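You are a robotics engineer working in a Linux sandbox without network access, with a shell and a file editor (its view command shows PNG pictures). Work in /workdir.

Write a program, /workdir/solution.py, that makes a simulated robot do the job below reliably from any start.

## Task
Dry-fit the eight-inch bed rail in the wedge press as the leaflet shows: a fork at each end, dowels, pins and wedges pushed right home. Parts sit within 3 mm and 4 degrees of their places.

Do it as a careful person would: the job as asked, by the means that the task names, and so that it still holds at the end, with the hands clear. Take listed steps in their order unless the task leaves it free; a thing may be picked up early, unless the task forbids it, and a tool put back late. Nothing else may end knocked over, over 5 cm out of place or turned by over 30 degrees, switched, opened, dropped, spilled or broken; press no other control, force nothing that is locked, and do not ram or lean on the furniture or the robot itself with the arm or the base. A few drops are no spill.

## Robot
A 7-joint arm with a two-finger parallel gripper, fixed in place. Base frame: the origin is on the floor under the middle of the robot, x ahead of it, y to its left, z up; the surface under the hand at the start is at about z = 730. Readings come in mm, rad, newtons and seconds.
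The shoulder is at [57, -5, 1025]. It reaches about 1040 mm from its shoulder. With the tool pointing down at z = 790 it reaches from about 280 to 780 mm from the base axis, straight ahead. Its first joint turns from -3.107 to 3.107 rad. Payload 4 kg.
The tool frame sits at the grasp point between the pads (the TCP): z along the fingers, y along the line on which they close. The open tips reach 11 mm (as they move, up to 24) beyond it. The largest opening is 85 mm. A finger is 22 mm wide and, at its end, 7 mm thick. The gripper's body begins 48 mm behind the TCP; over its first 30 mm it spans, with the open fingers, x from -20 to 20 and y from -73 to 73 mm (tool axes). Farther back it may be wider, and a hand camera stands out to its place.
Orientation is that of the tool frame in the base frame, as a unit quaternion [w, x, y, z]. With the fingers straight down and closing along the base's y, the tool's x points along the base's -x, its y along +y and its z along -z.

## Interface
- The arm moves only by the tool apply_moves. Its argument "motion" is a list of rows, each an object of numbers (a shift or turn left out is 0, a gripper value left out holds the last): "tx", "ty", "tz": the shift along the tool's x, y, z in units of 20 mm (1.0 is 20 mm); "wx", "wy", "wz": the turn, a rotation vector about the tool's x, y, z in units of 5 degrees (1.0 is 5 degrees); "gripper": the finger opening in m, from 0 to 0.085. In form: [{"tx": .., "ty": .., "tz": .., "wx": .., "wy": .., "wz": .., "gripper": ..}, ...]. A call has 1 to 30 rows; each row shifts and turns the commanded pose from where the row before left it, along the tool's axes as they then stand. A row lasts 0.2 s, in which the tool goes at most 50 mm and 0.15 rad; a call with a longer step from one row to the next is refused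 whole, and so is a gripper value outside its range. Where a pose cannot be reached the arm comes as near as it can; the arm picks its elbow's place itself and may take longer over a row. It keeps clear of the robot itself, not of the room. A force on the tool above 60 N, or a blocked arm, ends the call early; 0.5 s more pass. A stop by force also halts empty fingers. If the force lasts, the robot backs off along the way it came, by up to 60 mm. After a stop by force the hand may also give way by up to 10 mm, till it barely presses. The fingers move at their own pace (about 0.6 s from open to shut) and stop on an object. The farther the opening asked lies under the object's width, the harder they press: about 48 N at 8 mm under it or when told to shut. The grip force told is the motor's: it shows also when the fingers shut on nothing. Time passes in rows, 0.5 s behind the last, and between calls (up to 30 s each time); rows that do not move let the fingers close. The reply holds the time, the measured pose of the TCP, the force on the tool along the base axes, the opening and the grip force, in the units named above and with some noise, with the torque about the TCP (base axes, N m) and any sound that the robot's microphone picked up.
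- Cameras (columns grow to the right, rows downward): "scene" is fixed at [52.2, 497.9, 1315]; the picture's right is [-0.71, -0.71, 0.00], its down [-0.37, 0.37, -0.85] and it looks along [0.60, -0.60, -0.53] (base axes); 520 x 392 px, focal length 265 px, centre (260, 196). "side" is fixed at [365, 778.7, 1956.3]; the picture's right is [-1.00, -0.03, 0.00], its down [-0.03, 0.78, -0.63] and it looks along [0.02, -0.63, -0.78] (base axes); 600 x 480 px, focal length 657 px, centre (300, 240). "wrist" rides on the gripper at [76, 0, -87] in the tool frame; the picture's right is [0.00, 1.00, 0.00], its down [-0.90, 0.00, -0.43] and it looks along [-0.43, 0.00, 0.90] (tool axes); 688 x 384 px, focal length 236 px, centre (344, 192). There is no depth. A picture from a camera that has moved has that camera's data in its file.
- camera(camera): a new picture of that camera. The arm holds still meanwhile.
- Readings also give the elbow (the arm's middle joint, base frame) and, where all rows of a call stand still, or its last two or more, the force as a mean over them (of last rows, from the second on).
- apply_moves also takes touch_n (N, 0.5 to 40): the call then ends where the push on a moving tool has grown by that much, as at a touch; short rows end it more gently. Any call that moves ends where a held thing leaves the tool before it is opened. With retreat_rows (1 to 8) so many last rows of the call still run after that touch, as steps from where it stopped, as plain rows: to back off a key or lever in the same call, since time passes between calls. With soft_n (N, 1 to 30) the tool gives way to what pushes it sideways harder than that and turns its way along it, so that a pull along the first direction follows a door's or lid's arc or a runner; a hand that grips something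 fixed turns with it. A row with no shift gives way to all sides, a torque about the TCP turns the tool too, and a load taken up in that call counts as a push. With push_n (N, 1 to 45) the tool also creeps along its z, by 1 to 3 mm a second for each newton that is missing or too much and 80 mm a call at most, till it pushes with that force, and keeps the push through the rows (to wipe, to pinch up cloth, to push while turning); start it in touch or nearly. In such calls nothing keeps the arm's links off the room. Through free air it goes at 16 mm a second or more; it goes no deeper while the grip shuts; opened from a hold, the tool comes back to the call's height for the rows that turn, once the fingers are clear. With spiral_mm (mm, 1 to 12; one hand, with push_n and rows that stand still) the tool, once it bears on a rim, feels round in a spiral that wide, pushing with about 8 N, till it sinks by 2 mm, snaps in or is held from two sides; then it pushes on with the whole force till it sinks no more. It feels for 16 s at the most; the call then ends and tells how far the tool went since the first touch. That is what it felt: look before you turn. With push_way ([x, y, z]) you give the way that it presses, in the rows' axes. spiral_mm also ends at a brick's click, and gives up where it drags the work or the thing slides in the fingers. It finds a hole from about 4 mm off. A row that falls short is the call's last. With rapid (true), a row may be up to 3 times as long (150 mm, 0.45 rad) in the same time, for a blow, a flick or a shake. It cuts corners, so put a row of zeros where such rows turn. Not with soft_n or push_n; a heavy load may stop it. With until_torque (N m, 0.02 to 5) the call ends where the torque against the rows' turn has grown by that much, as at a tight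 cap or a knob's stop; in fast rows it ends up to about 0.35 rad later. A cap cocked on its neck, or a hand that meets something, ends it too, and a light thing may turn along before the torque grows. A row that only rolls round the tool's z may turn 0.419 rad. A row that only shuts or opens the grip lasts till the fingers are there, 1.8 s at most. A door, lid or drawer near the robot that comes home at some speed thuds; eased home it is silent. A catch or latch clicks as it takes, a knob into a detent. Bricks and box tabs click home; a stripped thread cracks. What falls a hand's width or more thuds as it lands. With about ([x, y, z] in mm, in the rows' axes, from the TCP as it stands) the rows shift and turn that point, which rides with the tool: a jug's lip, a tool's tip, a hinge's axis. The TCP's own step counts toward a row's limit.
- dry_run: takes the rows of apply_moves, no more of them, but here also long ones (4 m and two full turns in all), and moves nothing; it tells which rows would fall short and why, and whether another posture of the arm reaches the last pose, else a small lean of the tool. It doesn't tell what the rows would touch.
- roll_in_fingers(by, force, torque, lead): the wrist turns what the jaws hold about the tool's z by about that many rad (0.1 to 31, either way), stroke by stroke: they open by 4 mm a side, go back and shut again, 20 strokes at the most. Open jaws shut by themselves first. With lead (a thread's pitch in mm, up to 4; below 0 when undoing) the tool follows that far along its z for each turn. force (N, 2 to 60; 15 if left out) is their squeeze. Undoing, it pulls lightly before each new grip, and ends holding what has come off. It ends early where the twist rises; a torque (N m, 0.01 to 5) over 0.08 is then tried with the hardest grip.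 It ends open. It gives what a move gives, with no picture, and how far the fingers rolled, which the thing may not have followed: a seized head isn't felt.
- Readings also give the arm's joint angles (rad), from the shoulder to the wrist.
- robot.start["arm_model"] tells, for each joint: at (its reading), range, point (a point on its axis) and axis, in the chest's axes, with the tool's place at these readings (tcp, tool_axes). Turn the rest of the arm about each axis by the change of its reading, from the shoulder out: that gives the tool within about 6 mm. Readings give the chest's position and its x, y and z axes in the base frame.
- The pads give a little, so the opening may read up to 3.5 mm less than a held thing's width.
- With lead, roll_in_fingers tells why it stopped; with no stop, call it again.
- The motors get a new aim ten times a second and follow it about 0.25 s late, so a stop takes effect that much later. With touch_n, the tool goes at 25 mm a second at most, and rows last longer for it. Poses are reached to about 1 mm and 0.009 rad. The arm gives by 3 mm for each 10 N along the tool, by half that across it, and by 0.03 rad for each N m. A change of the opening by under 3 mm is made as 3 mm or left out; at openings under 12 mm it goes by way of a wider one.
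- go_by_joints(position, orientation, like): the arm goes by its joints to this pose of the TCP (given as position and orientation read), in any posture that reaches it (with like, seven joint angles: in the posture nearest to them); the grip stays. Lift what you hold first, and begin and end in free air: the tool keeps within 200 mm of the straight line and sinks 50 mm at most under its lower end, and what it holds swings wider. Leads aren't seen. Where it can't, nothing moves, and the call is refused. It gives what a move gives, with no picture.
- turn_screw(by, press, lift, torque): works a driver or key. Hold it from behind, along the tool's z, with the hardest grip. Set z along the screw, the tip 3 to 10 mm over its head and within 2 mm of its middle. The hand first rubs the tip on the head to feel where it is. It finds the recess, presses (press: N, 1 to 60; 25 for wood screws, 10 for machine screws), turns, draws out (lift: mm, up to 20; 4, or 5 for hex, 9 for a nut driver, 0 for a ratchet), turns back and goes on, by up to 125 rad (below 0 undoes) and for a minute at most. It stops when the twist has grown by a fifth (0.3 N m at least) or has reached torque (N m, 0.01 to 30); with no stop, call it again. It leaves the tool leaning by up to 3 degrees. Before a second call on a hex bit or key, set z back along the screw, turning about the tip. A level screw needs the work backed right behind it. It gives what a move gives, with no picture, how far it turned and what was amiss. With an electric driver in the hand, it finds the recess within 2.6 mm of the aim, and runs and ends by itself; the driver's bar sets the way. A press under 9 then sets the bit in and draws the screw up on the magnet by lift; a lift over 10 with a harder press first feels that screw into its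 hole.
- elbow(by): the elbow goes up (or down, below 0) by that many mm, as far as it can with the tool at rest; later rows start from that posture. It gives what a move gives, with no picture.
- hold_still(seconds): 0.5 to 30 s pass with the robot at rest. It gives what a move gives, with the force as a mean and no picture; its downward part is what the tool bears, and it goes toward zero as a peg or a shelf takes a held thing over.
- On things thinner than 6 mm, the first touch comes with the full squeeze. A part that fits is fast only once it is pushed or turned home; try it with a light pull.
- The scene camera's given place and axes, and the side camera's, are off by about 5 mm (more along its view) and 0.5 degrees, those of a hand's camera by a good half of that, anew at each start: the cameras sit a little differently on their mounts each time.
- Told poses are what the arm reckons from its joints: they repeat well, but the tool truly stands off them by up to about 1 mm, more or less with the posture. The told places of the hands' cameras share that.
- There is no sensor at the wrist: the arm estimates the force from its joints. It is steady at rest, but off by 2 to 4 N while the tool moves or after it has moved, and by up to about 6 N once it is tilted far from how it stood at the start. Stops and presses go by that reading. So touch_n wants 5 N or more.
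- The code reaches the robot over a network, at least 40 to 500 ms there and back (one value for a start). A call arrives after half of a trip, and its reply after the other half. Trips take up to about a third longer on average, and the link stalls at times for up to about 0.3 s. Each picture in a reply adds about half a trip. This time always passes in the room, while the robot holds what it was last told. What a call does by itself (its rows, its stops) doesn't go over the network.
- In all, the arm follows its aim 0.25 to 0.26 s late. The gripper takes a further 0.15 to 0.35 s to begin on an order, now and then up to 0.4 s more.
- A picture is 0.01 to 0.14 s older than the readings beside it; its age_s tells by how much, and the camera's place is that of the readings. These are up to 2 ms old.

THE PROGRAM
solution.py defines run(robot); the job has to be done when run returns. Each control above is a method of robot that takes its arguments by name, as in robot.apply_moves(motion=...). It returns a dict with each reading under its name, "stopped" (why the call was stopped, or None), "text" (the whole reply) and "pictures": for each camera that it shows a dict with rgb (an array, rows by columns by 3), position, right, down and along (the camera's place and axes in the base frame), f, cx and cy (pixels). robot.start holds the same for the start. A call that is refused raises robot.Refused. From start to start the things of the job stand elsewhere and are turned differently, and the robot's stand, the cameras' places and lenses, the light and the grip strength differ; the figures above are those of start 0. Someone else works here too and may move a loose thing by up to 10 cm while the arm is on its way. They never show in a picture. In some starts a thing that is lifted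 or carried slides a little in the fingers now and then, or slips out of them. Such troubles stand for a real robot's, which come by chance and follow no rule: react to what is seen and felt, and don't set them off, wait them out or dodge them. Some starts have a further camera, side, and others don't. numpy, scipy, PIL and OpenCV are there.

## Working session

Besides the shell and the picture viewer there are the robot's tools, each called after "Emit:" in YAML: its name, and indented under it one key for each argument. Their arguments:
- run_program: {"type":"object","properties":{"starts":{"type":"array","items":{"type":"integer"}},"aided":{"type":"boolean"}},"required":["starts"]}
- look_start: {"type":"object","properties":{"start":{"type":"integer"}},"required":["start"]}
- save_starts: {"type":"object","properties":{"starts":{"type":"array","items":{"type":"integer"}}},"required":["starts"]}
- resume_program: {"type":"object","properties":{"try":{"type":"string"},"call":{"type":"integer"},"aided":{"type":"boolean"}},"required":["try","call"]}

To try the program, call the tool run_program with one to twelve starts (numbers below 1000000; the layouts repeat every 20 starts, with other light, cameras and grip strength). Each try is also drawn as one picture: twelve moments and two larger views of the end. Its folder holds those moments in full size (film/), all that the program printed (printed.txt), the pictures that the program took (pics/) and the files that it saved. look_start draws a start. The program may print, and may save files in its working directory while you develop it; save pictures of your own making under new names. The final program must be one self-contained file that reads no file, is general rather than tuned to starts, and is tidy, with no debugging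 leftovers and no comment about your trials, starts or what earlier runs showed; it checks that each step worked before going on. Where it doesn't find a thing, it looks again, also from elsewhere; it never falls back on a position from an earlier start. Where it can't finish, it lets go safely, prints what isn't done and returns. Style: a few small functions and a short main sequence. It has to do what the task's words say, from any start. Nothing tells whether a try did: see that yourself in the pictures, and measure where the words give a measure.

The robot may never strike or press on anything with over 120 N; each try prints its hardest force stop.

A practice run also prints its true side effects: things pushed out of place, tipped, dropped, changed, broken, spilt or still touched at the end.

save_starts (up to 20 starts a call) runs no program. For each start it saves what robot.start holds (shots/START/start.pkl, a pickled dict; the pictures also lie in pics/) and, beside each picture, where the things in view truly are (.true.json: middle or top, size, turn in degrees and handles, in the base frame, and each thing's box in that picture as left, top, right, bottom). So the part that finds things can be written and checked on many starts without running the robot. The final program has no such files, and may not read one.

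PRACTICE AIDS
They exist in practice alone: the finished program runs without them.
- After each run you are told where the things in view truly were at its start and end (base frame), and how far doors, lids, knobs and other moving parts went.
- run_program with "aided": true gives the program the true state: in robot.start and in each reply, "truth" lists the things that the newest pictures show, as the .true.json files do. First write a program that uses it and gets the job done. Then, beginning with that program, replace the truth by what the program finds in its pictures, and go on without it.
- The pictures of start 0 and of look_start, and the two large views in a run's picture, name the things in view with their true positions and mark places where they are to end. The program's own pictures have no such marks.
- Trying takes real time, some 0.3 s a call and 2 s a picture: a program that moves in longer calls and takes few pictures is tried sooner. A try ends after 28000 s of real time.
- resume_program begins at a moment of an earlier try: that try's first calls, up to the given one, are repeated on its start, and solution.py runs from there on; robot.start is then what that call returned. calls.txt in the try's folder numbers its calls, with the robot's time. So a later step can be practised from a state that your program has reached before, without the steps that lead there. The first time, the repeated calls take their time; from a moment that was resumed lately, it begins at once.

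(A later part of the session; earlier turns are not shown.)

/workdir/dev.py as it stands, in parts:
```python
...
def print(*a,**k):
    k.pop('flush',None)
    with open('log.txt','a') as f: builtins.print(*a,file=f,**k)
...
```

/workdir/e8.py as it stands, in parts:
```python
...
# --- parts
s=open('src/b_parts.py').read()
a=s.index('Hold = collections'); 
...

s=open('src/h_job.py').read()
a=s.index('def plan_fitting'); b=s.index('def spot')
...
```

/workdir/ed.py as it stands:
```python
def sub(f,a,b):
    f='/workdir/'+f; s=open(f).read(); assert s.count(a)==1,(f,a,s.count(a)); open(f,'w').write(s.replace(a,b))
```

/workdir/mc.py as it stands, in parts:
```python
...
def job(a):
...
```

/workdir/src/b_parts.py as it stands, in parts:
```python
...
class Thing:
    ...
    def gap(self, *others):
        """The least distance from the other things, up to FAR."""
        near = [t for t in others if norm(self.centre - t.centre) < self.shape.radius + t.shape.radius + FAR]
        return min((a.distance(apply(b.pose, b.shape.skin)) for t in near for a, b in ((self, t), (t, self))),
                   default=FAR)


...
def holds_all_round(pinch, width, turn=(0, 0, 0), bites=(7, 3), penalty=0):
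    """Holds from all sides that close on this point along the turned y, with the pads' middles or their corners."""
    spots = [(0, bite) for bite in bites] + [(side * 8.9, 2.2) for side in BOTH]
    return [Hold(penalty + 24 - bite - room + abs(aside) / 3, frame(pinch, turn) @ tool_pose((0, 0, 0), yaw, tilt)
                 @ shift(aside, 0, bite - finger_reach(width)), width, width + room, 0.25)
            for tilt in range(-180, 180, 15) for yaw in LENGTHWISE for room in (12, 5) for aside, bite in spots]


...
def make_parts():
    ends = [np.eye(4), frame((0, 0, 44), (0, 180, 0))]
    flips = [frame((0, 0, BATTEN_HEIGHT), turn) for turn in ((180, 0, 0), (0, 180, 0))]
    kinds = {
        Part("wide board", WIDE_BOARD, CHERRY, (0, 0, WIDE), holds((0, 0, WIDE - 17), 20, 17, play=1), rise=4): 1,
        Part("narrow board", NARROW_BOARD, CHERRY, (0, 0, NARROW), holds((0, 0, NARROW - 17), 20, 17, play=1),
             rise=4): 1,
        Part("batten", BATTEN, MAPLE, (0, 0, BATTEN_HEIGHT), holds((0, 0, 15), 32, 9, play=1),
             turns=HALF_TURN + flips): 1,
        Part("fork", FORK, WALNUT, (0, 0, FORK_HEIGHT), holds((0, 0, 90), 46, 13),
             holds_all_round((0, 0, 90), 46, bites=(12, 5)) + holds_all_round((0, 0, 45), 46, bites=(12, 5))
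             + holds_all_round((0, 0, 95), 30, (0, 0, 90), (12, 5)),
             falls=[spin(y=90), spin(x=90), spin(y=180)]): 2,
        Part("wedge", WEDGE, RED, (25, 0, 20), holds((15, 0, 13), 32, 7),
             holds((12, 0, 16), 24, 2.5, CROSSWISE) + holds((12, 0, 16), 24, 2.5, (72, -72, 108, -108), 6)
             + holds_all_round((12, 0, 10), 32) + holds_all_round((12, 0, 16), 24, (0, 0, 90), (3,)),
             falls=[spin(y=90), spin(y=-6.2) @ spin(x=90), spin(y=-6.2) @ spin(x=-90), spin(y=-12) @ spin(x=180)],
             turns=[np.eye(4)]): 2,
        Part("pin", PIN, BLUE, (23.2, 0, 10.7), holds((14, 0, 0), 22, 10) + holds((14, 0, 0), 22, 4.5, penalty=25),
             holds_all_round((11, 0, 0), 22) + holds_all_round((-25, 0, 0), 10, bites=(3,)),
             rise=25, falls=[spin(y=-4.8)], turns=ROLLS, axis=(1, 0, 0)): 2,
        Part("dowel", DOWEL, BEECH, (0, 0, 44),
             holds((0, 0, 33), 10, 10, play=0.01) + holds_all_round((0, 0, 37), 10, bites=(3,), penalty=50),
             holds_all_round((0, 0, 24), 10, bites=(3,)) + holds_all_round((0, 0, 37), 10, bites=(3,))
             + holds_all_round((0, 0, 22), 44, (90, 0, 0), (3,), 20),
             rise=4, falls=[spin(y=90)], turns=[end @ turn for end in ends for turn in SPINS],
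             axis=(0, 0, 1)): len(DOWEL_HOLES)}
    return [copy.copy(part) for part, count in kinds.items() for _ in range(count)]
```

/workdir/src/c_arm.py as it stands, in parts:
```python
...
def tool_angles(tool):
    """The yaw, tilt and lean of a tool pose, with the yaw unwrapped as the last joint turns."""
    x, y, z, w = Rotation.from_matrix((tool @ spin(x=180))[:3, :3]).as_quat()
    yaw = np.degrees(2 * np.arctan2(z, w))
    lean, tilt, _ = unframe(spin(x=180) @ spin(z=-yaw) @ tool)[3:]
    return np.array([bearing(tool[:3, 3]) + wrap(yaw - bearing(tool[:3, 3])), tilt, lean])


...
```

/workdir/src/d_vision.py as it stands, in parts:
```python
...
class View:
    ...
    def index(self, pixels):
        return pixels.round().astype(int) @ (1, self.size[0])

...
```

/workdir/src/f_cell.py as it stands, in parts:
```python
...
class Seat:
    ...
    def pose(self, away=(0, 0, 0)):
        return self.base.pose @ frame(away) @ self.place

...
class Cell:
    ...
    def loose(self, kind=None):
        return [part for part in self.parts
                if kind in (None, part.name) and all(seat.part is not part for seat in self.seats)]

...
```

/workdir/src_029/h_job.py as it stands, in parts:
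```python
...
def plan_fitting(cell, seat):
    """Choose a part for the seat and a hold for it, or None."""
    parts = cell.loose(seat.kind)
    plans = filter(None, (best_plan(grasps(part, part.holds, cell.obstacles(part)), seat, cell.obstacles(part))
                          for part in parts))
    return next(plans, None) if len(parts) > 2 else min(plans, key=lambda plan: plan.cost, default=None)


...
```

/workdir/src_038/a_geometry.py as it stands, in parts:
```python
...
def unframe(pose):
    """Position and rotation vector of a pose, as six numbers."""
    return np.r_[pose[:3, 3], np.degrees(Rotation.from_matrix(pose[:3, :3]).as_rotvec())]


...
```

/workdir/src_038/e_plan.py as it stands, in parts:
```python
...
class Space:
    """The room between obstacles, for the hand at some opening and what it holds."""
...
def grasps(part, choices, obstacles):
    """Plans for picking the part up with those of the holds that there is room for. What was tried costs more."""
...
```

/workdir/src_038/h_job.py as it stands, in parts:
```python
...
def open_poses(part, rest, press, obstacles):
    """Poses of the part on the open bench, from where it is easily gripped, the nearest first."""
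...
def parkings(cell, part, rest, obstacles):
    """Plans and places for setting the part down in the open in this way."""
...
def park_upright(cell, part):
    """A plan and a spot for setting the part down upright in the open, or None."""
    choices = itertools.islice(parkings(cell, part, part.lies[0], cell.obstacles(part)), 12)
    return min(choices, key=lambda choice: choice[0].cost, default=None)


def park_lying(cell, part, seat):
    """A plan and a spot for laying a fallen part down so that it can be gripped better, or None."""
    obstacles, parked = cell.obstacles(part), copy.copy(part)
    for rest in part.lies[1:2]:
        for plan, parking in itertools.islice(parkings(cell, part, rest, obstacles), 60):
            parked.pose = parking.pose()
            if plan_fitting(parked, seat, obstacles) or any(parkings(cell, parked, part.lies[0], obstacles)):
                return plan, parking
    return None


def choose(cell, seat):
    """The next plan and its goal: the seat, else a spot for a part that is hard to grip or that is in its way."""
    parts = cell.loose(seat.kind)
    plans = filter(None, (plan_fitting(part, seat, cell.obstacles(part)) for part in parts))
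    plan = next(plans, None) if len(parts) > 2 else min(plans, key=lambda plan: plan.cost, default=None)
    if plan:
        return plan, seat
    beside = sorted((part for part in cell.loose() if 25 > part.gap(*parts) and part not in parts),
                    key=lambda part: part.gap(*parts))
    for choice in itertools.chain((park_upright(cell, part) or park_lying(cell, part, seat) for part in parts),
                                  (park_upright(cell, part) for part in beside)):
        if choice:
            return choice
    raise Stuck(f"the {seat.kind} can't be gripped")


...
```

```bash
cd /workdir && cat > e1.py <<'E'
from ed import sub
s=open('src/h_job.py').read()
a=s.index('def park_lying'); b=s.index('def choose')
s=s[:a]+'''def park_lying(cell, part, seat, rests, obstacles):
    """A plan and a spot for laying a part down in the first of these ways, to be turned on by the others, or None."""
    parked = copy.copy(part)
    for plan, parking in itertools.islice(parkings(cell, part, rests[0], obstacles), 60) if rests else ():
        parked.pose = parking.pose()
        if (plan_fitting(parked, seat, obstacles) or any(parkings(cell, parked, part.lies[0], obstacles))
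                or park_lying(cell, parked, seat, rests[1:], obstacles)):
            return plan, parking
    return None


def park(cell, part, seat):
    """A plan and a spot that bring a part nearer to a good grip: upright, tipped over, or just into the open."""
    tipped, obstacles = part.lies[1:2], cell.obstacles(part)
    as_it_lies = max(part.lies, key=lambda rest: part.pose[2, :3] @ rest[2, :3])
    return (park_upright(cell, part) or park_lying(cell, part, seat, tipped, obstacles)
            or park_lying(cell, part, seat, [as_it_lies] + tipped, obstacles))


'''+s[b:]
open('src/h_job.py','w').write(s)
sub('src/h_job.py',"""    for choice in itertools.chain((park_upright(cell, part) or park_lying(cell, part, seat) for part in parts),
                                  (park_upright(cell, part) for part in beside)):
""","""    for choice in itertools.chain((park(cell, part, seat) for part in parts),
                                  (park_upright(cell, part) for part in beside)):
""")
E
python e1.py; time python mc.py wedge 24 4 1 2 3
```

```text
wedge 4 {2: 8, -1: 3, 3: 13} max t 10
    14:[-26, 106, 99] 16:[-148, 84, -12] 14:[143, 110, 147]
wedge 1 {-1: 13, 1: 4, 2: 7} max t 7
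    9:[-63, 99, -67] 14:[-26, 106, 99] 7:[-251, 85, -96] 6:[-156, 164, 119] 9:[-140, 105, -73] 8:[-70, 149, -136] 16:[-92, 76, -174] 16:[-53, 86, -95] 16:[-135, 125, 59] 4:[44, 118, 156] 14:[143, 110, 147] 15:[-180, 84, -117] 11:[30, 143, -53]
wedge 2 {2: 13, 1: 3, -1: 8} max t 5
    7:[-125, 87, 155] 15:[-80, 70, 19] 9:[-140, 105, -73] 16:[-27, 150, -30] 14:[37, 199, 169] 15:[-117, 87, 170] 0:[-107, 73, 19] 11:[30, 143, -53]
wedge 3 {2: 13, 1: 2, -1: 9} max t 6
    7:[-125, 87, 155] 2:[175, 140, -141] 15:[-25, 101, -179] 9:[-140, 105, -73] 16:[-27, 150, -30] 16:[-92, 76, -174] 0:[-13, 110, 171] 15:[103, 160, 67] 11:[30, 143, -53]
real	2m57.236s
user	5m17.568s
sys	0m0.273s
```

```bash
cd /workdir && cat > mc2.py <<'E'
from mc import *
import mc
_c=choose
def ch(c,seat):
    try: return _c(c,seat)
    except Stuck:
        part=c.loose(seat.kind)[0]; ob=c.obstacles(part)
        picks=[p for p in grasps(part,part.spare,ob)]
        ok=[p for p in picks if Space([part],p.hold.opening).gap(p.pose@p.hold.tool)>1]
        print('stuck',unframe(inv(c.press.pose)@part.pose)[:2],len(picks),len(ok),[(p.hold.width,tool_angles(p.pose@p.hold.tool).round().tolist()) for p in ok[:4]],'open',[len(list(open_poses(part,r,c.press,ob))) for r in part.lies[:3]], 'gap',round(part.gap(*[t for t in ob if t.name!='bench']),1))
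        raise
mc.choose=ch
for s in range(24): mc.job((sys.argv[1],int(sys.argv[2]),s))
E
python mc2.py wedge 2
```

```text
stuck [-148.17   87.14] 0 0 [] open [153, 179, 156] gap 3.0
stuck [-63.52  86.83] 4 0 [] open [135, 165, 135] gap 4.3
stuck [-124.4    88.13] 0 0 [] open [116, 141, 116] gap 2.9
stuck [ -3.8  148.37] 0 0 [] open [135, 159, 141] gap 1.5
stuck [ 14.35 192.91] 4 0 [] open [118, 153, 121] gap 30.0
stuck [-139.43   81.25] 0 0 [] open [131, 161, 135] gap 13.1
stuck [-90.46  89.1 ] 8 0 [] open [155, 181, 158] gap 6.3
stuck [ 50.57 132.26] 6 0 [] open [134, 165, 135] gap 30.0
```

```bash
cd /workdir && cat > e1.py <<'E'
from ed import sub
sub('src/b_parts.py',"""             + holds_all_round((12, 0, 10), 32) + holds_all_round((12, 0, 16), 24, (0, 0, 90), (3,)),
""","""             + holds_all_round((12, 0, 10), 32) + holds_all_round((12, 0, 16), 24, (0, 0, 90), (3,))
             + holds_all_round((12, 0, 10), 20, (90, 0, 0), (7, -3))
             + holds_all_round((-16, 0, 5), 17.6, bites=(3,), penalty=10),
""")
E
python e1.py; time python mc.py wedge 24 4 1 2 3
```

```text
wedge 4 {2: 10, -1: 2, 3: 12} max t 27
    14:[-26, 106, 99] 14:[143, 110, 147]
wedge 1 {2: 20, 1: 4} max t 17
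    
wedge 2 {2: 10, 1: 3, 3: 10, -1: 1} max t 30
    15:[-80, 70, 19]
Still running in the background as job /tmp/bash_jobs.1000/e2cb19155e16 (pid 11917).
```

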